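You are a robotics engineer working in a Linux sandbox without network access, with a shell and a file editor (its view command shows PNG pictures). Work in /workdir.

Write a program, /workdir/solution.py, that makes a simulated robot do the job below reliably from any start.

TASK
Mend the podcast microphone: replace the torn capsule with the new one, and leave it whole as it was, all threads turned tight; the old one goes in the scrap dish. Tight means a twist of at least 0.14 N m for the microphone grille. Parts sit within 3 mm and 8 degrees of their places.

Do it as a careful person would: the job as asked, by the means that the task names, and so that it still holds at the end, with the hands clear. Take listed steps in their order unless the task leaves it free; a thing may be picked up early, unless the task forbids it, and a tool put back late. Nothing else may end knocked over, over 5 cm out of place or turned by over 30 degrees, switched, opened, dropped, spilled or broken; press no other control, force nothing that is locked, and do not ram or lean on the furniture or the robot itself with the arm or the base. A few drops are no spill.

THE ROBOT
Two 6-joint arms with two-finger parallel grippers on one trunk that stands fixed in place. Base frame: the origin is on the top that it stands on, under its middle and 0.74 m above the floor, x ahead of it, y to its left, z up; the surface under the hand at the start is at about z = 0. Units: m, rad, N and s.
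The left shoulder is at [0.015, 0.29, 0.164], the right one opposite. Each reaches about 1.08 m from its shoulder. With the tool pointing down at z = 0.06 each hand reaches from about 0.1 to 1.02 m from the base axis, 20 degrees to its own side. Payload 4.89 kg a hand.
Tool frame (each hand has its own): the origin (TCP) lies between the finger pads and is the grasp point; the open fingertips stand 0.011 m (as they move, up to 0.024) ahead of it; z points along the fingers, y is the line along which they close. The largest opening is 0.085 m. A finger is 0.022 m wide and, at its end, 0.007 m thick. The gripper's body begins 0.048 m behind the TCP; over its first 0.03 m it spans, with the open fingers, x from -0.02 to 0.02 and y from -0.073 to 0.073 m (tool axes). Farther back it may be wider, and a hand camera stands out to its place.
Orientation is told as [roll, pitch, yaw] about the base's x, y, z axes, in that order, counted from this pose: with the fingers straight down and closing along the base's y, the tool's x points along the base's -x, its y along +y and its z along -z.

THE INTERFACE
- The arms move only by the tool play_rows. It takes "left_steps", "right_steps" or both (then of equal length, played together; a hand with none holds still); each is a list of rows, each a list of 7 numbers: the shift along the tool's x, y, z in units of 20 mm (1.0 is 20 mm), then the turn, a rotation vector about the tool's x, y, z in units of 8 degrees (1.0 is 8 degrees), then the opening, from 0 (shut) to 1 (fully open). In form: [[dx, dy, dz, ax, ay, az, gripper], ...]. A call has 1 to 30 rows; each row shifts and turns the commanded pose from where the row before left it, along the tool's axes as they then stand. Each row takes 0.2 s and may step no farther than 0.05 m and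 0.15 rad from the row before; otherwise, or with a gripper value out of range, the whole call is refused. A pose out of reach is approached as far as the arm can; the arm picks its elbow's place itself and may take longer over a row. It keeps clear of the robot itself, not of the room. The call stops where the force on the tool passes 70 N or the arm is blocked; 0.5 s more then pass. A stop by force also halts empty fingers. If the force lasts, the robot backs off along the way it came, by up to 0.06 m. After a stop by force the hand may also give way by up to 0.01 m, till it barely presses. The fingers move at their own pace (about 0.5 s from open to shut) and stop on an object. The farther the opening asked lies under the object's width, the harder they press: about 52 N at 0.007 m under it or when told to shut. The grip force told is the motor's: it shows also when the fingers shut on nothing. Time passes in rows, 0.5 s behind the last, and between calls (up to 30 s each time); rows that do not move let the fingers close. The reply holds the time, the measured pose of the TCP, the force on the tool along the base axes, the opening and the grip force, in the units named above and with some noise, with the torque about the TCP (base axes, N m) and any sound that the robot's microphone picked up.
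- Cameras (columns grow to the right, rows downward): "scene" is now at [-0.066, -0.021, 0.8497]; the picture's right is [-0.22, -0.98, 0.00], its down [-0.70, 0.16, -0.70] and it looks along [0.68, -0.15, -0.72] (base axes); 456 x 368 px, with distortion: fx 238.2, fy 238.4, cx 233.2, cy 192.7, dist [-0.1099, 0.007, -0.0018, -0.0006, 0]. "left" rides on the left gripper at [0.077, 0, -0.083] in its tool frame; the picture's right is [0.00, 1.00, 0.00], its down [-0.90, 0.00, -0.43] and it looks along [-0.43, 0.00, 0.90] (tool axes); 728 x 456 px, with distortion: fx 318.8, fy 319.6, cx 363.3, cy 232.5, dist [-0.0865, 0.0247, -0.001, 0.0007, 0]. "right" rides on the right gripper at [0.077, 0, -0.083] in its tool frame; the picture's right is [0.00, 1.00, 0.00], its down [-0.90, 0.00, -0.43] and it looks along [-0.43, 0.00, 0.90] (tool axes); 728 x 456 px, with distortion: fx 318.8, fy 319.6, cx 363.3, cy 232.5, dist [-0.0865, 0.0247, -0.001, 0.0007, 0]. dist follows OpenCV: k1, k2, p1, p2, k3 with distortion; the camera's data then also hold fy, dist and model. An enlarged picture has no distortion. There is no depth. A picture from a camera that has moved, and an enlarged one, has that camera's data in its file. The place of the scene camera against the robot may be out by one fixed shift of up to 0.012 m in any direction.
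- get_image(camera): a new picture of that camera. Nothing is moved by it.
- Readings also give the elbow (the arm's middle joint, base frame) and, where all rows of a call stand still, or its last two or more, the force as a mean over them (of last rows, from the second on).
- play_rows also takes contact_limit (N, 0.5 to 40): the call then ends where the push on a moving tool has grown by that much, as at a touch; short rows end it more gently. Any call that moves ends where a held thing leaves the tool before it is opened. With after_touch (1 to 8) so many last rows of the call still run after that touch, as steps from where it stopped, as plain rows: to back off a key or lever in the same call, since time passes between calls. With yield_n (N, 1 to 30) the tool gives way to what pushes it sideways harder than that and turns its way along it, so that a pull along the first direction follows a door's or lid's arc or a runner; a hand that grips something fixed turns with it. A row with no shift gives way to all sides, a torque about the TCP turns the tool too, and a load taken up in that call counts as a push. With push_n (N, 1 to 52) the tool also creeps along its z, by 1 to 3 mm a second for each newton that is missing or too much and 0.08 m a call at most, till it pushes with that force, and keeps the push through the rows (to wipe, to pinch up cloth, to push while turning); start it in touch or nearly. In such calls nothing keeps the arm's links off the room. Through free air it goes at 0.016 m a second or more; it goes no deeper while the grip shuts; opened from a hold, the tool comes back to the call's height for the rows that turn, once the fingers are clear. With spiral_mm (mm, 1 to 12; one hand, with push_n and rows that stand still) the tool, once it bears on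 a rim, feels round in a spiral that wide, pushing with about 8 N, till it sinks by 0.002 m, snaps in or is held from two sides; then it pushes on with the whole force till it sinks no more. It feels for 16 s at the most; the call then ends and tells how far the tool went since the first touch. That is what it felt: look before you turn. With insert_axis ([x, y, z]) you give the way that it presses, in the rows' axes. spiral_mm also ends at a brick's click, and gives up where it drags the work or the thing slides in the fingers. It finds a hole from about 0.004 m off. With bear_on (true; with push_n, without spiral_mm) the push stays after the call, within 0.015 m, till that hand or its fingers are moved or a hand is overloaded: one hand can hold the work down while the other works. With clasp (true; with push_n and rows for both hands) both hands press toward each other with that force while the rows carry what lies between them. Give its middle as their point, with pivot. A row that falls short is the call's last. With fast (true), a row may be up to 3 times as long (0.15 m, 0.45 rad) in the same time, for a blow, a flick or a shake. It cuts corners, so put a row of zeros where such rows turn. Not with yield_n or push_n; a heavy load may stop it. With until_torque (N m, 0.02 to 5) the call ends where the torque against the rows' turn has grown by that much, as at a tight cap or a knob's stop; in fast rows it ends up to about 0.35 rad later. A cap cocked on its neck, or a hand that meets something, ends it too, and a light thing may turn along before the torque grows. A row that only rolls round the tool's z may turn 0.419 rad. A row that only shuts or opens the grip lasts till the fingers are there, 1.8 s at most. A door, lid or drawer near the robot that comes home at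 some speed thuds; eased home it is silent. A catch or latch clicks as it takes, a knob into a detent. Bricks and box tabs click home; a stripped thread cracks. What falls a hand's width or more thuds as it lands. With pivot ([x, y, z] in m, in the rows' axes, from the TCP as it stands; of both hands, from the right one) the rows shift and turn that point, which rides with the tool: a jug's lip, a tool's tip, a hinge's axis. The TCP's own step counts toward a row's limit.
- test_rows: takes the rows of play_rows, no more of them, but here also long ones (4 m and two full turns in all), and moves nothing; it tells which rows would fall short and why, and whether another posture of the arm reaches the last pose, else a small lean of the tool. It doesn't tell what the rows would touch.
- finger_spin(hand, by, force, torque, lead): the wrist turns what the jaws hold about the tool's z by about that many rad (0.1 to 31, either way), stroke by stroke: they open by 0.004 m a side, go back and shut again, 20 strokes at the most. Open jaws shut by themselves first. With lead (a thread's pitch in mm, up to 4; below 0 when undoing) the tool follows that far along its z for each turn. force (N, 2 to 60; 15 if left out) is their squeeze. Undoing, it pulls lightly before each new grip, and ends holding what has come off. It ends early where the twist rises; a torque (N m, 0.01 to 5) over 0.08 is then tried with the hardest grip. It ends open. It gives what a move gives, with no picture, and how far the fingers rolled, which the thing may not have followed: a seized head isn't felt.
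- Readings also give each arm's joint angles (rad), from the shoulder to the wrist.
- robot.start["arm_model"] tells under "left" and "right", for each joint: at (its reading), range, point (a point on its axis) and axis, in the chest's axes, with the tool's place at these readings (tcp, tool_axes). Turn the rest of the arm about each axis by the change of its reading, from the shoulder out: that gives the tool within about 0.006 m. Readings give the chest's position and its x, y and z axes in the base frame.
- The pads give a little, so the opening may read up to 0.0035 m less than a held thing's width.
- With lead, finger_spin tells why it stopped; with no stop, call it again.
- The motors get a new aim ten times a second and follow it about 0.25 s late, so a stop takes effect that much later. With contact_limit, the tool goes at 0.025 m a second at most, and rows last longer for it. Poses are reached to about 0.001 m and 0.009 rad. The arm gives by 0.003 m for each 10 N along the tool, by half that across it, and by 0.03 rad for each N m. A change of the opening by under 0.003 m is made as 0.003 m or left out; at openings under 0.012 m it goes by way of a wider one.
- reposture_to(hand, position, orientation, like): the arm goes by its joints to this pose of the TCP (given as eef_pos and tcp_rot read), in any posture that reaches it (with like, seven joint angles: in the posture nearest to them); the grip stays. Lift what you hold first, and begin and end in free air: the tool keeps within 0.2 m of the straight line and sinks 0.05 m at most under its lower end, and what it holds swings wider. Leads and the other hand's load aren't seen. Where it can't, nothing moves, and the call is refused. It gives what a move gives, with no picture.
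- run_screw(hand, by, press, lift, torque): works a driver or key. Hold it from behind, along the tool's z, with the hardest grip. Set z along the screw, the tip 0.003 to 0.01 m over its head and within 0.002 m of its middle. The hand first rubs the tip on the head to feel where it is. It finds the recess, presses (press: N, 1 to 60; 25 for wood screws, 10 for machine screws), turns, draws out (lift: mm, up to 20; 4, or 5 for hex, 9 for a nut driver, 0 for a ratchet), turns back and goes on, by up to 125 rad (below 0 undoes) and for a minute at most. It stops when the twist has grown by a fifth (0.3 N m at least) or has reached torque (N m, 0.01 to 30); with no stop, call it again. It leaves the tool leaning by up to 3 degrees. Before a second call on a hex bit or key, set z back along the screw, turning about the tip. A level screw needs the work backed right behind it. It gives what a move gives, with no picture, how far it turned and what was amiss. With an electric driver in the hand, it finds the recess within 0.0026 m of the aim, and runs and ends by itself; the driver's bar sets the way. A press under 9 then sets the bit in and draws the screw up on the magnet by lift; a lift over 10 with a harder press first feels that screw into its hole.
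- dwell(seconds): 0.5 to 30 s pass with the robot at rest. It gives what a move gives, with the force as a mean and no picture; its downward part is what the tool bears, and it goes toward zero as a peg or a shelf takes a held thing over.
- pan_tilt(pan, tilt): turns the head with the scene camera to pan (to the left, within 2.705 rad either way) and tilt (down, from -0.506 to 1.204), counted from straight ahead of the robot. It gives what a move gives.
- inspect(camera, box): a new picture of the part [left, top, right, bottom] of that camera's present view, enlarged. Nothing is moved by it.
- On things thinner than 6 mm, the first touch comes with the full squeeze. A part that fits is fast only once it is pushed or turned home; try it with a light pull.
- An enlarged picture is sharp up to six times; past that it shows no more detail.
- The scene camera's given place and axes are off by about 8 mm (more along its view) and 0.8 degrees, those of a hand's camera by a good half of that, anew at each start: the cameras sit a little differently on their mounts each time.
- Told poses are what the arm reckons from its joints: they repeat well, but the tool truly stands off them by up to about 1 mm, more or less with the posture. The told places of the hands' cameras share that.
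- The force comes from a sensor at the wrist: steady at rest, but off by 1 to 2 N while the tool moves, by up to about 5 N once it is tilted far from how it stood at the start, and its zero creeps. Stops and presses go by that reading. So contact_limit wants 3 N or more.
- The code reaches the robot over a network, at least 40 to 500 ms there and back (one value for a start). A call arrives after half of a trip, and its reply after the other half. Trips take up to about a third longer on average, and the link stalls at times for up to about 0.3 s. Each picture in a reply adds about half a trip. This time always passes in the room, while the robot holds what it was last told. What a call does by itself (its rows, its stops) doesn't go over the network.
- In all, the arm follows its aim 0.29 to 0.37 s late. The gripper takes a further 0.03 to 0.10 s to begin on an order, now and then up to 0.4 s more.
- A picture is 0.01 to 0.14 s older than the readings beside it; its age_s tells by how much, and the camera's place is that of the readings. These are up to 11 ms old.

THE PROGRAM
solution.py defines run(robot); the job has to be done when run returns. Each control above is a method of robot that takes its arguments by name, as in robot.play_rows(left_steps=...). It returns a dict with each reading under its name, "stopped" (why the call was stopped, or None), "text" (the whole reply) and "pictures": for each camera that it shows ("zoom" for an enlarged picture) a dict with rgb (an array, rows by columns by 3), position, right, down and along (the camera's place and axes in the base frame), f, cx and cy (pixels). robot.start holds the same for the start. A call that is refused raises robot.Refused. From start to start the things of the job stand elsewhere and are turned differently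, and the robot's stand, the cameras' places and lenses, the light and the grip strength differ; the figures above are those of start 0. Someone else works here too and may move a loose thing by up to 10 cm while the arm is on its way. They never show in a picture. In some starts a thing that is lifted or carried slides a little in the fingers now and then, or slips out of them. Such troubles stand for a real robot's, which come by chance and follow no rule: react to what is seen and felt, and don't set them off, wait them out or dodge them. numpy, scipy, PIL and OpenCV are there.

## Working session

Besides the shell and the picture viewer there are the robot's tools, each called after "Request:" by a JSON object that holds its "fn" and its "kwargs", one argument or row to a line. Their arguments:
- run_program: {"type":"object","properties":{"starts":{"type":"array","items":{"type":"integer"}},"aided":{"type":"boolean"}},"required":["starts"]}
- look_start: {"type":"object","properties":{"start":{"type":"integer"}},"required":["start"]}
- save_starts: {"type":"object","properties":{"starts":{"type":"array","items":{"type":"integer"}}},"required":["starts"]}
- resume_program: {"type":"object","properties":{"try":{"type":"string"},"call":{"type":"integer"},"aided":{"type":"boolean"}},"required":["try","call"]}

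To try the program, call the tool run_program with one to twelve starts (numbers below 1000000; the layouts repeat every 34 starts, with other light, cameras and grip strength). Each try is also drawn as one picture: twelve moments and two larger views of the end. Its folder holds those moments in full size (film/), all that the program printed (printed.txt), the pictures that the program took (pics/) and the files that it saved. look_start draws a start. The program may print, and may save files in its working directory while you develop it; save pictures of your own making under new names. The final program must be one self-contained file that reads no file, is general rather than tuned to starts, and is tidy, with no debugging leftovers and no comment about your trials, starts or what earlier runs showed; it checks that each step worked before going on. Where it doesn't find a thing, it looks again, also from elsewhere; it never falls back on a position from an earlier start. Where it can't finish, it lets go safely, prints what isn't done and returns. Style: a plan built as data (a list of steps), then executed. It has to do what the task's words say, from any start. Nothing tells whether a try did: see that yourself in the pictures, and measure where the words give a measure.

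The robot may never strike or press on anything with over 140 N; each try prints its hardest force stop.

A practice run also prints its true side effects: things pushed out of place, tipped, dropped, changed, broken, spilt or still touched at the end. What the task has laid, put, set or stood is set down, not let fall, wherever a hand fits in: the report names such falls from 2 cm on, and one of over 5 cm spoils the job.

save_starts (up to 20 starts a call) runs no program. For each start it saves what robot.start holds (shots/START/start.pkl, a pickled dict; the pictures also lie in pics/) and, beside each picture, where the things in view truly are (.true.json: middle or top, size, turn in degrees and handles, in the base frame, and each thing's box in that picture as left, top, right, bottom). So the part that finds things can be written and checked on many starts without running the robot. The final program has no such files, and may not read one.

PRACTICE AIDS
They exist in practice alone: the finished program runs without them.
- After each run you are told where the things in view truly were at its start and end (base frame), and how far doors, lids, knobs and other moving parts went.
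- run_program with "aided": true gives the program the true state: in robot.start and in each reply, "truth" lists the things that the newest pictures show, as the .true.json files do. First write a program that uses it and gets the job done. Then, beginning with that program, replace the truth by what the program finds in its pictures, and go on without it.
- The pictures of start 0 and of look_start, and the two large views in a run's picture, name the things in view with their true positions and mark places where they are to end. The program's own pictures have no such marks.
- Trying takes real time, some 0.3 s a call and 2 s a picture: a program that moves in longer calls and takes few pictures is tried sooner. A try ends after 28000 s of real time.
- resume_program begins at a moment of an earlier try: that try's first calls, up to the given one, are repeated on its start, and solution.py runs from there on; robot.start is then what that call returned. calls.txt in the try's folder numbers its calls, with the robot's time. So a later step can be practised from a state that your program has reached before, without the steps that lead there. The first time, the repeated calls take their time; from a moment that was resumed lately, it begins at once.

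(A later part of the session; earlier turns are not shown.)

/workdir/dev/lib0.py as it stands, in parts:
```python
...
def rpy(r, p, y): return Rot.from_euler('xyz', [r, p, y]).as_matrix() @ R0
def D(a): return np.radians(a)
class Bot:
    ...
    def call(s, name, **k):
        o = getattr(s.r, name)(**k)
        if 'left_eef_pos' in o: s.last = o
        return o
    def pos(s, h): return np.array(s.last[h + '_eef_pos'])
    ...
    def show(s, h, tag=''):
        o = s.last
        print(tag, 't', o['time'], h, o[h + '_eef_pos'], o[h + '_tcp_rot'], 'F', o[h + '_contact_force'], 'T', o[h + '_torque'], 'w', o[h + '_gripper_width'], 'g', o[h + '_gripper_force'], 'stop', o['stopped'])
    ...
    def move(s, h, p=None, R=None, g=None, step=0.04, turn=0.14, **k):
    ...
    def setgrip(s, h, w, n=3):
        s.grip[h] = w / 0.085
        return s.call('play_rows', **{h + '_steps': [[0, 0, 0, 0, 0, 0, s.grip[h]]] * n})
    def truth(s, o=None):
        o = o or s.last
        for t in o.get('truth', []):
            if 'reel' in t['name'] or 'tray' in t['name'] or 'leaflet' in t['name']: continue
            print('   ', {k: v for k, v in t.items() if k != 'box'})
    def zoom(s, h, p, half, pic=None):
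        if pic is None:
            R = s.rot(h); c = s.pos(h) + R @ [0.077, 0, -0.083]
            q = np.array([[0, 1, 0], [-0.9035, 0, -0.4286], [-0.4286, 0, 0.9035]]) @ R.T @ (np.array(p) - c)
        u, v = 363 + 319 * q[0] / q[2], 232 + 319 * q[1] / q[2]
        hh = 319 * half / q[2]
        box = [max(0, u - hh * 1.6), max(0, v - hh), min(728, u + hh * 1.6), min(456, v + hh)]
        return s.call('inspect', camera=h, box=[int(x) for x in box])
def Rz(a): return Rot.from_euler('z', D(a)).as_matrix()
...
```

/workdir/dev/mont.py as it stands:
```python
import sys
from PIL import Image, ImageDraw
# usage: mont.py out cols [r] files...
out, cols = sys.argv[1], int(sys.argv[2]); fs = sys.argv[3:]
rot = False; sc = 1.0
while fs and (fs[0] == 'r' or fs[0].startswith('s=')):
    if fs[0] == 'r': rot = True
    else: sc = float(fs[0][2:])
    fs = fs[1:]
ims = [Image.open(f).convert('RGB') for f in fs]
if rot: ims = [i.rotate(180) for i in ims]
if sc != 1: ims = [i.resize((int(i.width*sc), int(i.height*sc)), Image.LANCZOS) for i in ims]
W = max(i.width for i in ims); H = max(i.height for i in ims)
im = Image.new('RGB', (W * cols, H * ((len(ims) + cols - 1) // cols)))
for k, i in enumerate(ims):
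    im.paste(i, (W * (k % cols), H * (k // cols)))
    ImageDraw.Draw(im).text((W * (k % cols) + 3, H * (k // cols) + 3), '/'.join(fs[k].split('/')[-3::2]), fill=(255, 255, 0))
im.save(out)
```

Request:
{"fn": "run_program", "kwargs": {
  "starts": [1],
  "aided": true
}}

```text
start 1: the program ran to its end; ended at 65 s after 25 calls; force stops 0; side effects: mic body is still touched; picture: runs/006_start1/film.png
truly, at the start (base frame, m): foam windscreen middle [0.59, -0.015, 0.164], turned 90.0 degrees; new capsule middle [0.62, 0.185, 0.045], turned 90.0 degrees; microphone grille middle [0.59, -0.015, 0.153], turned 90.0 degrees; scrap dish top [0.61, -0.215, 0.014], turned 90.0 degrees; scrap dish middle [0.61, -0.215, 0.021], turned 90.0 degrees; podcast microphone middle [0.59, -0.015, 0.074], turned 90.0 degrees; podcast microphone tray middle [0.52, -0.015, 0.016], turned 90.0 degrees; microphone leaflet middle [0.223, -0.093, 0.133], turned 90.0 degrees
truly, at the end (base frame, m): foam windscreen middle [0.472, -0.315, 0.042], turned 91.0 degrees; new capsule middle [0.62, 0.185, 0.045], turned 90.0 degrees; microphone grille middle [0.591, -0.016, 0.154], turned 90.0 degrees; scrap dish top [0.61, -0.215, 0.014], turned 90.0 degrees; podcast microphone middle [0.591, -0.017, 0.074], turned 86.0 degrees; podcast microphone tray middle [0.52, -0.015, 0.016], turned 90.0 degrees; scrap dish middle [0.61, -0.215, 0.021], turned 90.0 degrees; microphone leaflet middle [0.223, -0.093, 0.133], turned 90.0 degrees
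truly, parts that move: reel deck zero button slides from 0 (shut) to 2 (open) mm: -0 at the start, -0 to -0 on the way, -0 at the end; reel deck stop button slides from 0 (shut) to 2 (open) mm: -0 at the start, -0 to -0 on the way, -0 at the end; reel deck play button slides from 0 (shut) to 2 (open) mm: -0 at the start, -0 to -0 on the way, -0 at the end; reel deck wind button slides from 0 (shut) to 2 (open) mm: -0 at the start, -0 to -0 on the way, -0 at the end
microphone grille', 'centre': [0.591, -0.016, 0.161], 'size': [0.048, 0.048, 0.066], 'yaw': 90.0, 'tilt': 1, 'foot_top_z': [0.127, 0.195]}
    {'name': 'scrap dish', 'top': [0.61, -0.215, 0.014], 'size': [0.102, 0.072], 'yaw': 90.0}
    {'name': 'podcast microphone', 'centre': [0.59, -0.015, 0.082], 'size': [0.13, 0.13, 0.128], 'yaw': 86.0, 'tilt': 1, 'foot_top_z': [0.017, 0.147]}
    {'name': 'scrap dish', 'centre': [0.61, -0.215, 0.021], 'size': [0.11, 0.08, 0.022], 'yaw': 90.0, 'tilt': 0, 'foot_top_z': [0.01, 0.032]}
 t 36.6 right [0.5901, -0.0158, 0.1652] [0.002, -0.002, 0.0] F [0.6, 0.0, 0.5] T [-0.02, 0.08, -0.01] w 0.0622 g 0.1 stop None
time: 64.5
left_eef_pos: [0.5922, -0.0177, 0.0698]
left_tcp_rot: [-0.002, -1.131, -0.869]
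left_contact_force: [-2.3, 4.0, -20.9]
left_mean force: [-2.46, 3.79, -19.83]
left_torque: [-0.21, -0.25, -0.1]
left_gripper_width: 0.0459
left_gripper_force: 38.6
left_joint angles: [0.318, 0.791, 0.0, 2.079, 3.934, 1.075, -0.257]
left_elbow: [0.3449, 0.3191, 0.4631]
right_eef_pos: [0.5898, -0.0166, 0.1646]
right_tcp_rot: [0.01, -0.005, 3.136]
right_contact_force: [0.1, 0.6, 0.4]
right_mean force: [0.33, 0.38, 0.13]
right_torque: [-0.08, 0.02, -0.01]
right_gripper_width: 0.0703
right_gripper_force: 0.0
right_joint angles: [0.45, 0.457, 0.0, 1.471, 1.922, 1.578, -2.684]
right_elbow: [0.2261, -0.3319, 0.5448]
chest position: [-0.0, -0.0, 0.1638]
chest axes: [[1.0, 0.0, -0.0004], [0.0, 1.0, 0.0], [0.0004, 0.0, 1.0]]
head pan, tilt: [-0.038, 0.878]
fingers rolled: -6.283
strokes: 3
 t 64.5 left [0.5922, -0.0177, 0.0698] [-0.002, -1.131, -0.869] F [-2.3, 4.0, -20.9] T [-0.21, -0.25, -0.1] w 0.0459 g 38.6 stop None
    {'name': 'foam windscreen', 'centre': [0.472, -0.315, 0.042], 'size': [0.06, 0.06, 0.064], 'yaw': 91.0, 'tilt': 0, 'foot_top_z': [0.01, 0.074]}
    {'name': 'new capsule', 'centre': [0.62, 0.185, 0.045], 'size': [0.029, 0.012, 0.043], 'yaw': 90.0, 'tilt': 0, 'foot_top_z': [0.023, 0.066]}
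    {'name': 'microphone grille', 'centre': [0.591, -0.016, 0.154], 'size': [0.048, 0.048, 0.066], 'yaw': 90.0, 'tilt': 0, 'foot_top_z': [0.121, 0.188]}
    {'name': 'scrap dish', 'top': [0.61, -0.215, 0.014], 'size': [0.102, 0.072], 'yaw': 90.0}
    {'name': 'podcast microphone', 'centre': [0.591, -0.017, 0.074], 'size': [0.13, 0.13, 0.128], 'yaw': 86.0, 'tilt': 0, 'foot_top_z': [0.01, 0.139]}
    {'name': 'scrap dish', 'centre': [0.61, -0.215, 0.021], 'size': [0.11, 0.08, 0.022], 'yaw': 90.0, 'tilt': 0, 'foot_top_z': [0.01, 0.032]}
```

```bash
cd /workdir; R=$(ls -d runs/* | tail -1); grep -v "scrap dish\|new capsule" $R/printed.txt | cut -c1-220; P=$R/pics; python3 dev/mont.py /tmp/m.png 2 r $(ls $P/*{left,right}.png | grep -v 000_ | sort )
```

```text
 t 3.0 left [0.5375, 0.048, 0.223] [0.009, -1.136, -0.883] F [-1.8, 4.1, -0.8] T [-0.17, -0.17, -0.16] w 0.0851 g 0.0 stop None
 t 4.5 left [0.549, 0.0324, 0.1145] [0.002, -1.134, -0.873] F [-1.5, 3.9, -1.3] T [-0.18, -0.21, -0.17] w 0.0851 g 0.0 stop None
 t 6.4 left [0.5898, -0.0145, 0.0847] [0.002, -1.133, -0.869] F [-2.2, 3.8, -1.7] T [-0.27, -0.28, -0.1] w 0.0851 g 0.1 stop None
[0.314, 0.75, 0.0, 2.096, 3.913, 1.075, -0.257]
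 t 8.1 left [0.5899, -0.0144, 0.0848] [0.002, -1.133, -0.878] F [-2.2, 4.3, -0.6] T [-0.2, -0.2, -0.14] w 0.0525 g 0.0 stop None
 t 9.7 left [0.59, -0.0142, 0.0848] [0.003, -1.131, -0.878] F [-3.4, 6.1, 1.6] T [0.15, 0.05, 0.19] w 0.0462 g 38.7 stop None
    {'name': 'foam windscreen', 'centre': [0.59, -0.015, 0.164], 'size': [0.06, 0.06, 0.064], 'yaw': 90.0, 'tilt': 0, 'foot_top_z': [0.132, 0.196]}
    {'name': 'microphone grille', 'centre': [0.59, -0.015, 0.153], 'size': [0.048, 0.048, 0.066], 'yaw': 90.0, 'tilt': 0, 'foot_top_z': [0.12, 0.186]}
    {'name': 'podcast microphone', 'centre': [0.59, -0.015, 0.074], 'size': [0.13, 0.13, 0.128], 'yaw': 90.0, 'tilt': 0, 'foot_top_z': [0.01, 0.138]}
 t 12.1 right [0.5899, -0.0147, 0.2995] [-0.004, 0.002, 0.0] F [0.0, 0.2, -0.1] T [-0.04, 0.0, -0.01] w 0.0851 g 0.1 stop None
    {'name': 'foam windscreen', 'centre': [0.59, -0.015, 0.164], 'size': [0.06, 0.06, 0.064], 'yaw': 90.0, 'tilt': 0, 'foot_top_z': [0.132, 0.196]}
    {'name': 'microphone grille', 'centre': [0.59, -0.015, 0.153], 'size': [0.048, 0.048, 0.066], 'yaw': 90.0, 'tilt': 0, 'foot_top_z': [0.12, 0.186]}
    {'name': 'podcast microphone', 'centre': [0.59, -0.015, 0.074], 'size': [0.13, 0.13, 0.128], 'yaw': 90.0, 'tilt': 0, 'foot_top_z': [0.01, 0.138]}
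 t 14.7 right [0.5901, -0.0148, 0.1725] [-0.002, 0.0, 0.0] F [-0.1, 0.1, 1.2] T [-0.02, -0.01, 0.0] w 0.0851 g 0.1 stop None
 t 17.0 right [0.5904, -0.0155, 0.1734] [-0.004, -0.003, 0.005] F [-1.3, -3.2, 3.3] T [-0.29, 0.0, 0.02] w 0.0573 g 37.5 stop None
 t 19.7 right [0.5915, -0.0146, 0.2648] [0.007, -0.012, 0.001] F [-0.3, -0.2, -0.1] T [0.01, -0.04, 0.0] w 0.0481 g 5.0 stop None
 t 19.7 left [0.5909, -0.0155, 0.0773] [-0.019, -1.133, -0.854] F [-2.1, 2.8, -20.9] T [-0.2, -0.26, -0.08] w 0.0459 g 38.9 stop None
    {'name': 'foam windscreen', 'centre': [0.591, -0.014, 0.247], 'size': [0.06, 0.06, 0.064], 'yaw': 91.0, 'tilt': 2, 'foot_top_z': [0.214, 0.281]}
    {'name': 'microphone grille', 'centre': [0.591, -0.015, 0.164], 'size': [0.048, 0.048, 0.066], 'yaw': 90.0, 'tilt': 1, 'foot_top_z': [0.13, 0.197]}
    {'name': 'podcast microphone', 'centre': [0.59, -0.015, 0.085], 'size': [0.13, 0.13, 0.128], 'yaw': 86.0, 'tilt': 1, 'foot_top_z': [0.019, 0.15]}
 t 26.5 right [0.4706, -0.3153, 0.0727] [0.002, -0.002, 0.0] F [0.3, -0.3, 0.1] T [0.04, 0.05, -0.02] w 0.0466 g 1.6 stop stopped in row 1 (right hand): the force on the tool changed by as much as was asked; the commande
time: 26.5
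left_eef_pos: [0.5915, -0.016, 0.0769]
left_tcp_rot: [-0.01, -1.135, -0.862]
left_contact_force: [-2.1, 4.5, -20.3]
left_torque: [-0.19, -0.23, -0.16]
left_gripper_width: 0.0459
left_gripper_force: 38.9
left_joint angles: [0.314, 0.773, 0.0, 2.087, 3.927, 1.068, -0.255]
left_elbow: [0.339
    {'name': 'foam windscreen', 'centre': [0.472, -0.315, 0.042], 'size': [0.06, 0.06, 0.064], 'yaw': 91.0, 'tilt': 0, 'foot_top_z': [0.01, 0.074]}
    {'name': 'microphone grille', 'centre': [0.591, -0.016, 0.161], 'size': [0.048, 0.048, 0.066], 'yaw': 90.0, 'tilt': 1, 'foot_top_z': [0.127, 0.195]}
    {'name': 'podcast microphone', 'centre': [0.59, -0.015, 0.082], 'size': [0.13, 0.13, 0.128], 'yaw': 86.0, 'tilt': 1, 'foot_top_z': [0.017, 0.147]}
 t 34.5 right [0.5901, -0.0143, 0.2406] [0.002, -0.002, 0.0] F [0.3, 0.1, 0.5] T [-0.02, 0.04, -0.01] w 0.0799 g 0.0 stop None
    {'name': 'foam windscreen', 'centre': [0.472, -0.315, 0.042], 'size': [0.06, 0.06, 0.064], 'yaw': 91.0, 'tilt': 0, 'foot_top_z': [0.01, 0.074]}
    {'name': 'microphone grille', 'centre': [0.591, -0.016, 0.161], 'size': [0.048, 0.048, 0.066], 'yaw': 90.0, 'tilt': 1, 'foot_top_z': [0.127, 0.195]}
    {'name': 'podcast microphone', 'centre': [0.59, -0.015, 0.082], 'size': [0.13, 0.13, 0.128], 'yaw': 86.0, 'tilt': 1, 'foot_top_z': [0.017, 0.147]}
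 t 36.6 right [0.5901, -0.0158, 0.1652] [0.002, -0.002, 0.0] F [0.6, 0.0, 0.5] T [-0.02, 0.08, -0.01] w 0.0622 g 0.1 stop None
time: 64.5
left_eef_pos: [0.5922, -0.0177, 0.0698]
left_tcp_rot: [-0.002, -1.131, -0.869]
left_contact_force: [-2.3, 4.0, -20.9]
left_mean force: [-2.46, 3.79, -19.83]
left_torque: [-0.21, -0.25, -0.1]
left_gripper_width: 0.0459
left_gripper_force: 38.6
left_joint angles: [0.318, 0.791, 0.0, 2.079, 3.934, 1.075, -0.257]
left_elbow: [0.3449, 0.3191, 0.4631]
right_eef_pos: [0.5898, -0.0166, 0.1646]
right_tcp_rot: [0.01, -0.005, 3.136]
right_contact_force: [0.1, 0.6, 0.4]
right_mean force: [0.33, 0.38, 0.13]
right_torque: [-0.08, 0.02, -0.01]
right_gripper_width: 0.0703
right_gripper_force: 0.0
right_joint angles: [0.45, 0.457, 0.0, 1.471, 1.922, 1.578, -2.684]
right_elbow: [0.2261, -0.3319, 0.5448]
chest position: [-0.0, -0.0, 0.1638]
chest axes: [[1.0, 0.0, -0.0004], [0.0, 1.0, 0.0], [0.0004, 0.0, 1.0]]
head pan, tilt: [-0.038, 0.878]
fingers rolled: -6.283
strokes: 3
 t 64.5 left [0.5922, -0.0177, 0.0698] [-0.002, -1.131, -0.869] F [-2.3, 4.0, -20.9] T [-0.21, -0.25, -0.1] w 0.0459 g 38.6 stop None
    {'name': 'foam windscreen', 'centre': [0.472, -0.315, 0.042], 'size': [0.06, 0.06, 0.064], 'yaw': 91.0, 'tilt': 0, 'foot_top_z': [0.01, 0.074]}
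    {'name': 'microphone grille', 'centre': [0.591, -0.016, 0.154], 'size': [0.048, 0.048, 0.066], 'yaw': 90.0, 'tilt': 0, 'foot_top_z': [0.121, 0.188]}
    {'name': 'podcast microphone', 'centre': [0.591, -0.017, 0.074], 'size': [0.13, 0.13, 0.128], 'yaw': 86.0, 'tilt': 0, 'foot_top_z': [0.01, 0.139]}
```

```bash
cd /workdir; cat > dev/e4.py <<'EOF'
import time
def run(robot):
    b = Bot(robot); T0 = time.time()
    M = np.array([0.59, -0.015, 0])
    RO = Rz(-90) @ rpy(0, D(-60), 0)
    cam = M + [0, 0.25, 0.17]
    b.move('left', cam - RO @ [0.077, 0, -0.083], RO); b.show('left'); print(b.last['left_joint angles'])
    b.move('right', M + [0, 0, 0.24], rpy(0, 0, 0)); b.show('right')
    b.move('right', M + [0, 0, 0.172], rpy(0, 0, 0), g=0.07 / 0.085, step=0.02); b.show('right')
    b.setgrip('right', 0.0555); b.show('right')
    b.move('right', M + [0, 0, 0.20], step=0.01); b.show('right')
    b.setgrip('right', 0.052); b.show('right')
    b.move('right', M + [0, 0, 0.25], step=0.01); b.show('right')
    print('real', time.time() - T0)
    o = b.zoom('left', M + [0, 0, 0.19], 0.08); b.truth(o)
    print('real', time.time() - T0)
    P = M + [-0.12, -0.30, 0]
    b.move('right', P + [0, 0, 0.25])
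    b.move('right', P + [0, 0, 0.065])
    b.move('right', P + [0, 0, 0.04], contact_limit=3); b.show('right'); print(b.last['stopped'])
    b.setgrip('right', 0.075)
    b.move('right', P + [0, 0, 0.24])
    b.move('right', M + [0, 0, 0.24], rpy(0, 0, 0)); b.show('right')
    o = b.call('get_image', camera='right'); b.truth(o)
    print('real', time.time() - T0)
    b.move('right', M + [0, 0, 0.165], rpy(0, 0, D(-120)), g=0.058 / 0.085, step=0.02); b.show('right')
    print(b.last["right joints allow a turn about the tool's z of"])
    for k in range(5):
        b.setgrip('right', 0.046, 1); b.show('right', 'grip')
        g = b.grip['right']
        for j in range(2):
            o = b.call('play_rows', right_steps=[[0, 0, -1.0 * 20 / 360 / 20, 0, 0, -2.5, g]] * 6); b.show('right', 'turned')
        o = b.zoom('left', M + [0, 0, 0.14], 0.04); b.truth(o)
        b.setgrip('right', 0.058, 1)
        o = b.call('play_rows', right_steps=[[0, 0, 0, 0, 0, 2.5, b.grip['right']]] * 12); b.show('right', 'back')
        print('real', time.time() - T0)
EOF
cat dev/lib0.py dev/e4.py > solution.py
```

```text
(no output)
```

Request:
{"fn": "run_program", "kwargs": {
  "starts": [1],
  "aided": true
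}}

```text
start 1: the program ran to its end; ended at 83 s after 46 calls; force stops 1, the hardest at 82 N; side effects: none; picture: runs/007_start1/film.png
truly, at the start (base frame, m): foam windscreen middle [0.59, -0.015, 0.164], turned 90.0 degrees; new capsule middle [0.62, 0.185, 0.045], turned 90.0 degrees; microphone grille middle [0.59, -0.015, 0.153], turned 90.0 degrees; scrap dish top [0.61, -0.215, 0.014], turned 90.0 degrees; scrap dish middle [0.61, -0.215, 0.021], turned 90.0 degrees; podcast microphone middle [0.59, -0.015, 0.074], turned 90.0 degrees; podcast microphone tray middle [0.52, -0.015, 0.016], turned 90.0 degrees; microphone leaflet middle [0.223, -0.093, 0.133], turned 90.0 degrees
truly, at the end (base frame, m): foam windscreen middle [0.456, 0.327, 0.04], turned -95.0 degrees; new capsule middle [0.62, 0.185, 0.045], turned 90.0 degrees; microphone grille middle [0.59, -0.017, 0.156], turned 171.0 degrees; scrap dish top [0.61, -0.215, 0.014], turned 90.0 degrees; podcast microphone middle [0.59, -0.016, 0.074], turned 88.0 degrees; podcast microphone tray middle [0.52, -0.015, 0.016], turned 90.0 degrees; scrap dish middle [0.61, -0.215, 0.021], turned 90.0 degrees; microphone leaflet middle [0.223, -0.093, 0.133], turned 90.0 degrees
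truly, parts that move: reel deck zero button slides from 0 (shut) to 2 (open) mm: -0 at the start, -0 to -0 on the way, -0 at the end; reel deck stop button slides from 0 (shut) to 2 (open) mm: -0 at the start, -0 to -0 on the way, -0 at the end; reel deck play button slides from 0 (shut) to 2 (open) mm: -0 at the start, -0 to -0 on the way, -0 at the end; reel deck wind button slides from 0 (shut) to 2 (open) mm: -0 at the start, -0 to -0 on the way, -0 at the end
901, -0.0177, 0.1687] [0.0, 0.005, 1.58] F [-0.5, -5.9, 0.8] T [-0.19, 0.01, -0.05] w 0.0474 g 17.4 stop None
    {'name': 'foam windscreen', 'centre': [0.456, 0.327, 0.04], 'size': [0.06, 0.06, 0.064], 'yaw': -95.0, 'tilt': 90, 'foot_top_z': [0.006, 0.075]}
    {'name': 'new capsule', 'centre': [0.62, 0.185, 0.045], 'size': [0.029, 0.012, 0.043], 'yaw': 90.0, 'tilt': 0, 'foot_top_z': [0.023, 0.066]}
    {'name': 'microphone grille', 'centre': [0.59, -0.016, 0.156], 'size': [0.048, 0.048, 0.066], 'yaw': -72.0, 'tilt': 0, 'foot_top_z': [0.123, 0.189]}
    {'name': 'scrap dish', 'top': [0.61, -0.215, 0.014], 'size': [0.102, 0.072], 'yaw': 90.0}
    {'name': 'podcast microphone', 'centre': [0.59, -0.016, 0.074], 'size': [0.13, 0.13, 0.128], 'yaw': 88.0, 'tilt': 0, 'foot_top_z': [0.01, 0.138]}
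    {'name': 'scrap dish', 'centre': [0.61, -0.215, 0.021], 'size': [0.11, 0.08, 0.022], 'yaw': 90.0, 'tilt': 0, 'foot_top_z': [0.01, 0.032]}
back t 72.7 right [0.5899, -0.015, 0.1689] [-0.002, -0.007, -2.607] F [0.6, 0.6, 0.3] T [-0.09, 0.09, -0.02] w 0.0577 g 0.1 stop None
real 202.3960301876068
grip t 74.0 right [0.5908, -0.0163, 0.1691] [0.002, -0.005, -2.608] F [2.7, -2.5, 0.7] T [-0.07, -0.04, -0.01] w 0.0466 g 3.1 stop None
turned t 76.0 right [0.5892, -0.0164, 0.1692] [-0.005, 0.006, -0.513] F [-2.2, -3.7, 1.2] T [-0.15, 0.21, -0.05] w 0.0466 g 3.3 stop None
turned t 78.1 right [0.5898, -0.0156, 0.1706] [0.004, 0.002, 1.586] F [0.2, -2.4, 1.3] T [-0.06, 0.09, -0.03] w 0.0466 g 3.3 stop None
    {'name': 'foam windscreen', 'centre': [0.456, 0.327, 0.04], 'size': [0.06, 0.06, 0.064], 'yaw': -95.0, 'tilt': 90, 'foot_top_z': [0.006, 0.075]}
    {'name': 'new capsule', 'centre': [0.62, 0.185, 0.045], 'size': [0.029, 0.012, 0.043], 'yaw': 90.0, 'tilt': 0, 'foot_top_z': [0.023, 0.066]}
    {'name': 'microphone grille', 'centre': [0.59, -0.015, 0.157], 'size': [0.048, 0.048, 0.066], 'yaw': 170.0, 'tilt': 3, 'foot_top_z': [0.122, 0.192]}
    {'name': 'scrap dish', 'top': [0.61, -0.215, 0.014], 'size': [0.102, 0.072], 'yaw': 90.0}
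    {'name': 'podcast microphone', 'centre': [0.59, -0.016, 0.074], 'size': [0.13, 0.13, 0.128], 'yaw': 88.0, 'tilt': 0, 'foot_top_z': [0.01, 0.138]}
    {'name': 'scrap dish', 'centre': [0.61, -0.215, 0.021], 'size': [0.11, 0.08, 0.022], 'yaw': 90.0, 'tilt': 0, 'foot_top_z': [0.01, 0.032]}
back t 82.9 right [0.5897, -0.0155, 0.1703] [0.0, -0.002, -2.609] F [-0.2, -0.4, 0.3] T [0.04, -0.03, -0.02] w 0.0585 g 0.0 stop None
real 233.00882124900818
```

```bash
cd /workdir; R=$(ls -d runs/* | tail -1); grep -v "scrap dish\|new capsule" $R/printed.txt | cut -c1-220 | head -40; P=$R/pics; python3 dev/mont.py /tmp/m.png 2 r $(ls $P/*.png | grep -v 000_ | sort )
```

```text
 t 3.6 left [0.5905, 0.1246, 0.1961] [0.002, -1.049, -1.569] F [-1.6, 3.4, -0.8] T [-0.23, -0.14, 0.17] w 0.0851 g 0.0 stop None
[-0.093, 0.267, 0.0, 1.969, 2.08, 0.529, -1.749]
 t 5.9 right [0.5895, -0.0148, 0.2393] [-0.004, 0.002, 0.0] F [0.2, 0.3, 0.5] T [-0.04, 0.02, 0.0] w 0.0851 g 0.1 stop None
 t 7.5 right [0.5904, -0.015, 0.1726] [-0.002, 0.002, 0.0] F [0.2, -0.1, 0.6] T [0.01, 0.03, 0.01] w 0.0703 g 0.1 stop None
 t 9.2 right [0.5905, -0.0155, 0.1731] [0.003, 0.0, 0.0] F [0.3, -1.9, 2.5] T [-0.1, -0.08, 0.02] w 0.0573 g 7.0 stop None
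 t 11.3 right [0.5903, -0.0152, 0.1996] [0.003, -0.002, -0.001] F [0.7, -3.3, -5.2] T [0.01, -0.1, -0.06] w 0.0573 g 8.4 stop None
 t 13.0 right [0.5896, -0.0152, 0.2001] [0.003, -0.005, -0.003] F [2.2, -0.8, 1.3] T [-0.02, 0.08, -0.05] w 0.0577 g 23.4 stop None
 t 14.9 right [0.5907, -0.0144, 0.2526] [0.007, -0.009, -0.002] F [-0.1, 0.0, -0.2] T [-0.01, 0.0, -0.02] w 0.0514 g 4.1 stop None
real 38.237813234329224
    {'name': 'foam windscreen', 'centre': [0.591, -0.014, 0.234], 'size': [0.06, 0.06, 0.064], 'yaw': 90.0, 'tilt': 0, 'foot_top_z': [0.202, 0.266]}
    {'name': 'microphone grille', 'centre': [0.586, -0.016, 0.153], 'size': [0.048, 0.048, 0.066], 'yaw': 91.0, 'tilt': 0, 'foot_top_z': [0.12, 0.186]}
    {'name': 'podcast microphone', 'centre': [0.586, -0.016, 0.074], 'size': [0.13, 0.13, 0.128], 'yaw': 91.0, 'tilt': 0, 'foot_top_z': [0.01, 0.138]}
real 39.46307587623596
 t 19.0 right [0.5698, -0.0721, 0.2501] [0.051, -0.052, 0.005] F [2.1, 3.6, 3.2] T [0.05, 0.04, 0.01] w 0.0522 g 1.8 stop stopped in row 1 (right hand): the force on the tool changed by as much as was asked; the commande
stopped in row 1 (right hand): the force on the tool changed by as much as was asked; the commanded pose now lies on the row's line, as far along as the tool got
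 t 26.3 right [0.59, -0.0148, 0.2384] [-0.005, 0.0, -0.002] F [0.3, 0.0, 0.5] T [-0.02, 0.04, -0.01] w 0.0755 g 0.1 stop None
    {'name': 'foam windscreen', 'centre': [0.456, 0.327, 0.04], 'size': [0.06, 0.06, 0.064], 'yaw': -95.0, 'tilt': 90, 'foot_top_z': [0.006, 0.075]}
    {'name': 'microphone grille', 'centre': [0.59, -0.017, 0.153], 'size': [0.048, 0.048, 0.066], 'yaw': 88.0, 'tilt': 0, 'foot_top_z': [0.12, 0.186]}
    {'name': 'podcast microphone', 'centre': [0.59, -0.017, 0.074], 'size': [0.13, 0.13, 0.128], 'yaw': 88.0, 'tilt': 0, 'foot_top_z': [0.01, 0.138]}
real 74.91026854515076
 t 30.5 right [0.5903, -0.015, 0.1644] [0.0, -0.005, -2.094] F [-0.1, -0.1, 0.4] T [0.01, -0.01, 0.0] w 0.0585 g 0.0 stop None
[0.524, -5.585]
grip t 31.9 right [0.5907, -0.0153, 0.165] [0.002, -0.005, -2.094] F [0.7, -0.2, 1.7] T [-0.01, 0.07, 0.0] w 0.0474 g 17.4 stop None
turned t 34.0 right [0.5882, -0.0169, 0.1656] [-0.009, 0.007, 0.003] F [-6.3, -6.1, 1.6] T [0.01, 0.12, -0.05] w 0.0474 g 17.5 stop None
turned t 36.0 right [0.5896, -0.0151, 0.1654] [0.003, 0.002, 1.613] F [-1.1, -0.6, 0.2] T [0.04, -0.12, -0.02] w 0.0466 g 1.3 stop stopped in row 6 (right hand): the held thing left the tool; the commanded pose is now th
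    {'name': 'foam windscreen', 'centre': [0.456, 0.327, 0.04], 'size': [0.06, 0.06, 0.064], 'yaw': -95.0, 'tilt': 90, 'foot_top_z': [0.006, 0.075]}
    {'name': 'microphone grille', 'centre': [0.59, -0.017, 0.154], 'size': [0.048, 0.048, 0.066], 'yaw': -78.0, 'tilt': 0, 'foot_top_z': [0.121, 0.187]}
    {'name': 'podcast microphone', 'centre': [0.59, -0.017, 0.074], 'size': [0.13, 0.13, 0.128], 'yaw': 88.0, 'tilt': 0, 'foot_top_z': [0.01, 0.138]}
back t 40.8 right [0.5897, -0.0149, 0.1652] [-0.001, -0.003, -2.606] F [0.3, -0.2, 0.5] T [0.03, 0.03, -0.01] w 0.0588 g 0.0 stop None
real 107.78965139389038
grip t 42.0 right [0.5908, -0.017, 0.1659] [0.003, -0.002, -2.608] F [3.3, -3.2, 0.3] T [0.06, 0.13, 0.02] w 0.0474 g 18.0 stop None
turned t 44.2 right [0.5888, -0.0165, 0.166] [-0.007, 0.002, -0.508] F [-3.0, -5.8, 1.6] T [0.1, 0.1, -0.05] w 0.0474 g 18.0 stop None
turned t 46.3 right [0.5895, -0.017, 0.1666] [0.002, 0.005, 1.586] F [0.8, -5.8, 0.8] T [-0.14, 0.03, -0.04] w 0.0466 g 16.7 stop None
    {'name': 'foam windscreen', 'centre': [0.456, 0.327, 0.04], 'size': [0.06, 0.06, 0.064], 'yaw': -95.0, 'tilt': 90, 'foot_top_z': [0.006, 0.075]}
    {'name': 'microphone grille', 'centre': [0.59, -0.017, 0.154], 'size': [0.048, 0.048, 0.066], 'yaw': 168.0, 'tilt': 0, 'foot_top_z': [0.121, 0.187]}
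    {'name': 'podcast microphone', 'centre': [0.59, -0.017, 0.074], 'size': [0.13, 0.13, 0.128], 'yaw': 88.0, 'tilt': 0, 'foot_top_z': [0.01, 0.138]}
back t 50.9 right [0.5898, -0.0156, 0.1666] [-0.002, -0.004, -2.608] F [0.4, 0.2, 0.5] T [-0.03, 0.05, -0.02] w 0.0581 g 0.0 stop None
real 137.69128966331482
grip t 52.3 right [0.5907, -0.0168, 0.1668] [0.002, -0.003, -2.607] F [3.1, -2.7, 0.3] T [0.0, 0.09, 0.01] w 0.0477 g 17.5 stop None
turned t 54.4 right [0.5888, -0.0166, 0.167] [-0.005, 0.003, -0.509] F [-4.1, -4.9, 1.0] T [0.09, -0.05, -0.06] w 0.0477 g 17.9 stop None
```

View /tmp/m.png

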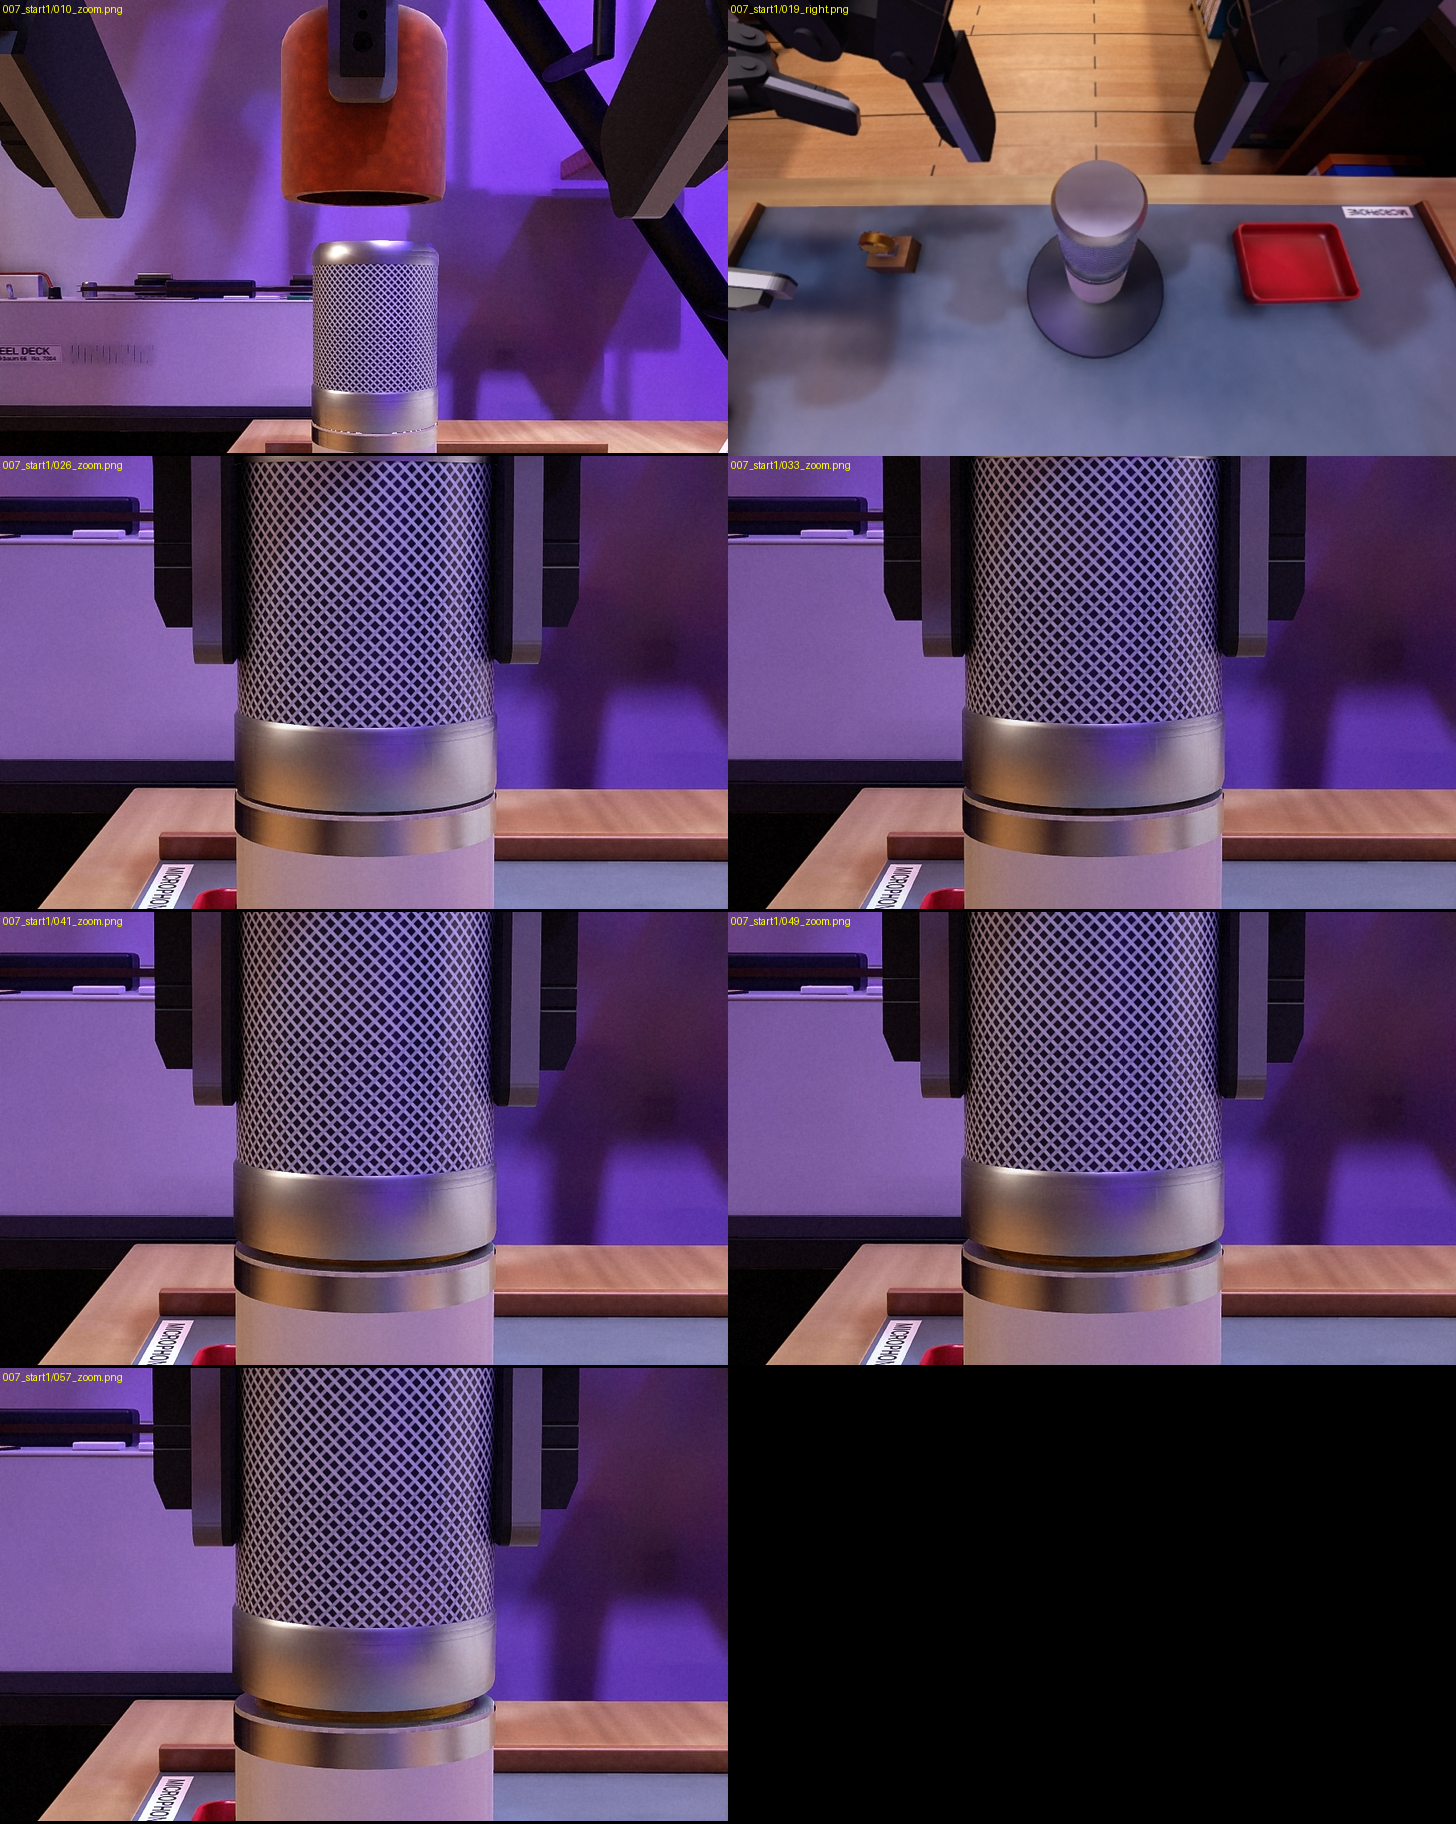

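```bash
cd /workdir; R=runs/007_start1; head -16 $R/calls.txt; ls $R/film; python3 dev/mont.py /tmp/m.png 3 $(ls $R/film/*.png | head -6)
```

```text
1 3.6 s play_rows
2 5.9 s play_rows
3 7.5 s play_rows
4 9.2 s play_rows
5 11.3 s play_rows
6 13.0 s play_rows
7 14.9 s play_rows
8 15.1 s inspect
9 16.2 s play_rows
10 17.8 s play_rows
11 19.0 s play_rows
12 21.1 s play_rows
13 23.3 s play_rows
14 26.3 s play_rows
15 26.5 s get_image
16 30.5 s play_rows
00_0s.png
01_6s.png
02_18s.png
03_23s.png
04_30s.png
05_36s.png
06_48s.png
07_54s.png
08_62s.png
09_67s.png
10_78s.png
11_83s.png
```

View /tmp/m.png

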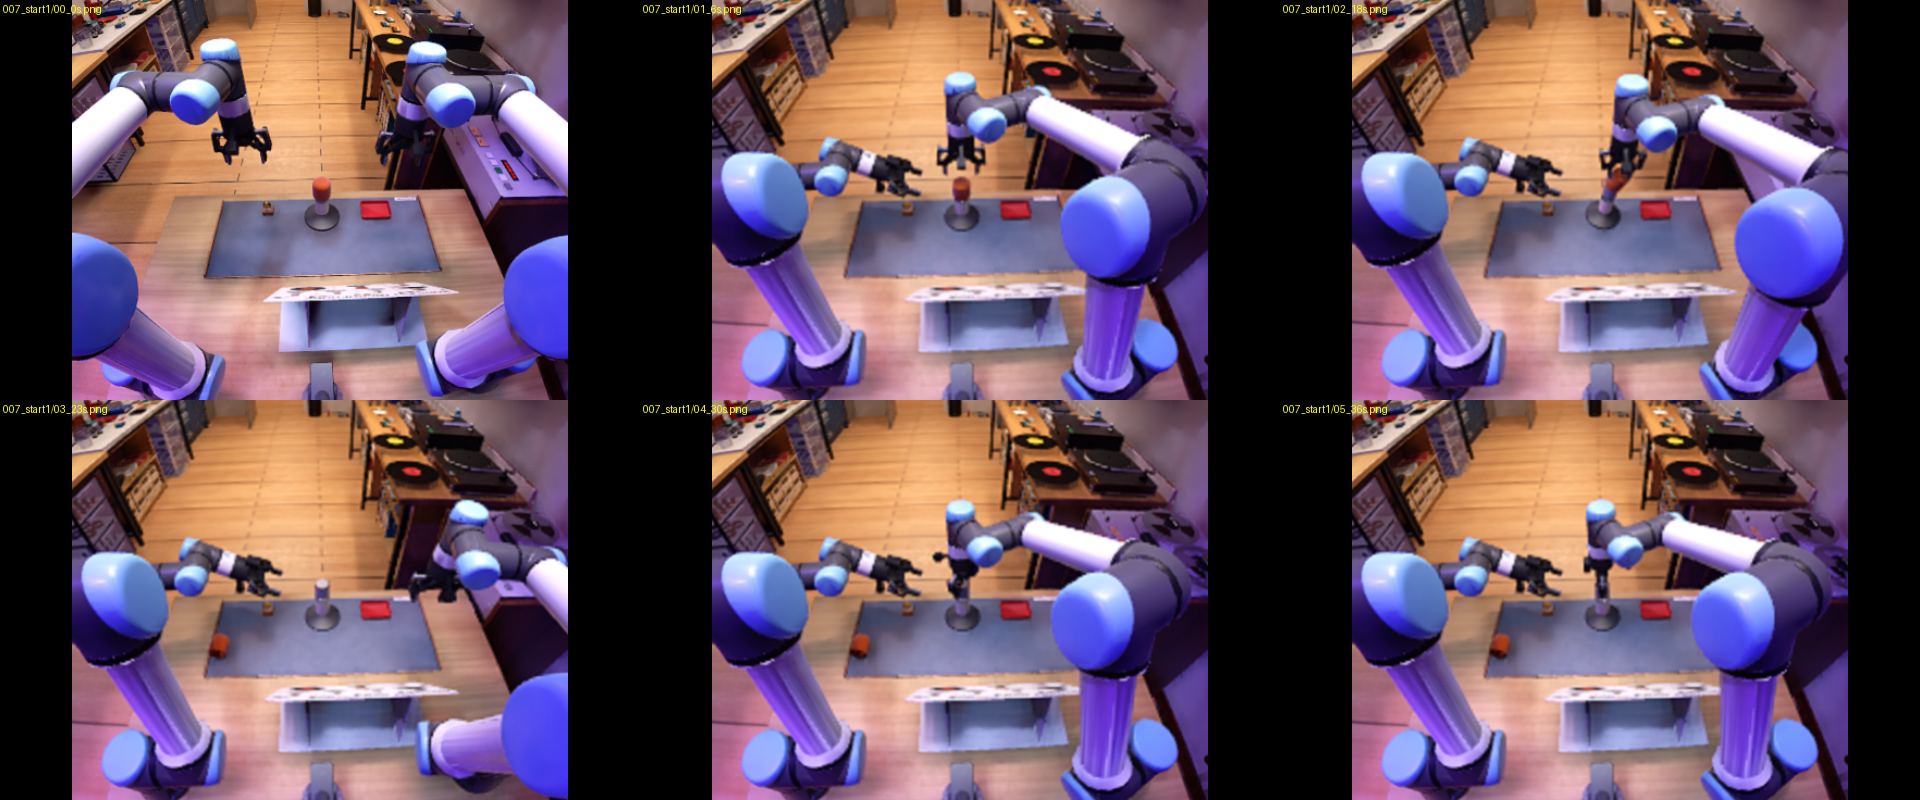

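```bash
cd /workdir; cat > dev/e5.py <<'EOF'
import time
def things(o): return {t['name']: t for t in o['truth'] if 'centre' in t}
def brief(o, *keys):
    for n, t in things(o).items():
        if any(k in n for k in keys): print('     ', n, t['centre'], t.get('size'), t.get('yaw'), t.get('tilt'), t.get('foot_top_z'))
def run(robot):
    b = Bot(robot); T0 = time.time(); print('start', T0)
    M = np.array(things(robot.start)['podcast microphone']['centre']) * [1, 1, 0]
    def go(p, R=None, **k):
        for i in range(3):
            o = b.move('right', p, R, **k)
            if not o['stopped']: return o
            b.show('right', 'STOP')
            if 'left the tool' not in o['stopped']: raise RuntimeError
    def rel(dz, n=1, still=0, **k):
        g = b.grip['right']
        return b.call('play_rows', right_steps=[[0, 0, -dz / n / 0.02, 0, 0, 0, g]] * n + [[0, 0, 0, 0, 0, 0, g]] * still, **k)
    def park(P, zlow):
        z = b.pos('right')[2]
        go(P + [0, 0, z], rpy(0, 0, 0)); go(P + [0, 0, zlow])
        rel(-0.04, 4, contact_limit=3); b.show('right', 'parked')
    RO = Rz(-90) @ rpy(0, D(-60), 0)
    cam = M + [0, 0.25, 0.17]
    b.move('left', cam - RO @ [0.077, 0, -0.083], RO)
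    go(M + [0, 0, 0.24], rpy(0, 0, 0))
    go(M + [0, 0, 0.172], rpy(0, 0, 0), g=0.07 / 0.085, step=0.02); b.show('right')
    b.setgrip('right', 0.0555, 1); b.show('right')
    for i in range(7):
        rel(0.010, 2); b.show('right', 'pull')
        if i >= 2: brief(b.zoom('left', M + [0, 0, 0.19], 0.06), 'foam')
    b.setgrip('right', 0.046, 1); b.show('right')
    rel(0.015); brief(b.zoom('left', M + [0, 0, 0.19], 0.08), 'foam', 'podcast microphone')
    park(M + [-0.12, -0.30, 0], 0.075)
    b.setgrip('right', 0.075, 1); rel(0.18, 5)
    go(M + [0, 0, 0.24], rpy(0, 0, 0))
    o = b.call('get_image', camera='right'); brief(o, 'foam', 'podcast microphone')
    M = np.array(things(o)['podcast microphone']['centre']) * [1, 1, 0]
    go(M + [0, 0, 0.165], rpy(0, 0, D(-140)), g=0.058 / 0.085); b.show('right')
    for k in range(5):
        b.setgrip('right', 0.044, 1); b.show('right', 'grip')
        g = b.grip['right']
        o = b.call('play_rows', right_steps=[[0, 0, -1.0 * 22.5 / 360 / 20, 0, 0, -22.5 / 8, g]] * 14); b.show('right', 'turned')
        rel(0.002, 1, 2); b.show('right', 'tug')
        if b.last['right_contact_force'][2] > -2: break
        rel(-0.002)
        b.setgrip('right', 0.058, 1)
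        o = b.call('play_rows', right_steps=[[0, 0, 0, 0, 0, 22.5 / 8, b.grip['right']]] * 14); b.show('right', 'back')
    for i in range(4):
        rel(0.018, 4); b.show('right', 'lift')
    rel(0.01)
    o = b.zoom('left', M + [0, 0, 0.18], 0.06); b.truth(o)
    park(M + [-0.12, -0.20, 0], 0.075)
    b.setgrip('right', 0.075, 1); rel(0.18, 5)
    go(M + [0, 0, 0.24], rpy(0, 0, 0))
    o = b.call('get_image', camera='right'); b.truth(o)
    b.zoom('right', M + [0, 0, 0.16], 0.045)
    o = b.zoom('left', M + [0, 0, 0.15], 0.04)
    print('end', time.time(), time.time() - T0)
EOF
cat dev/lib0.py dev/e5.py > solution.py
```

```text
(no output)
```

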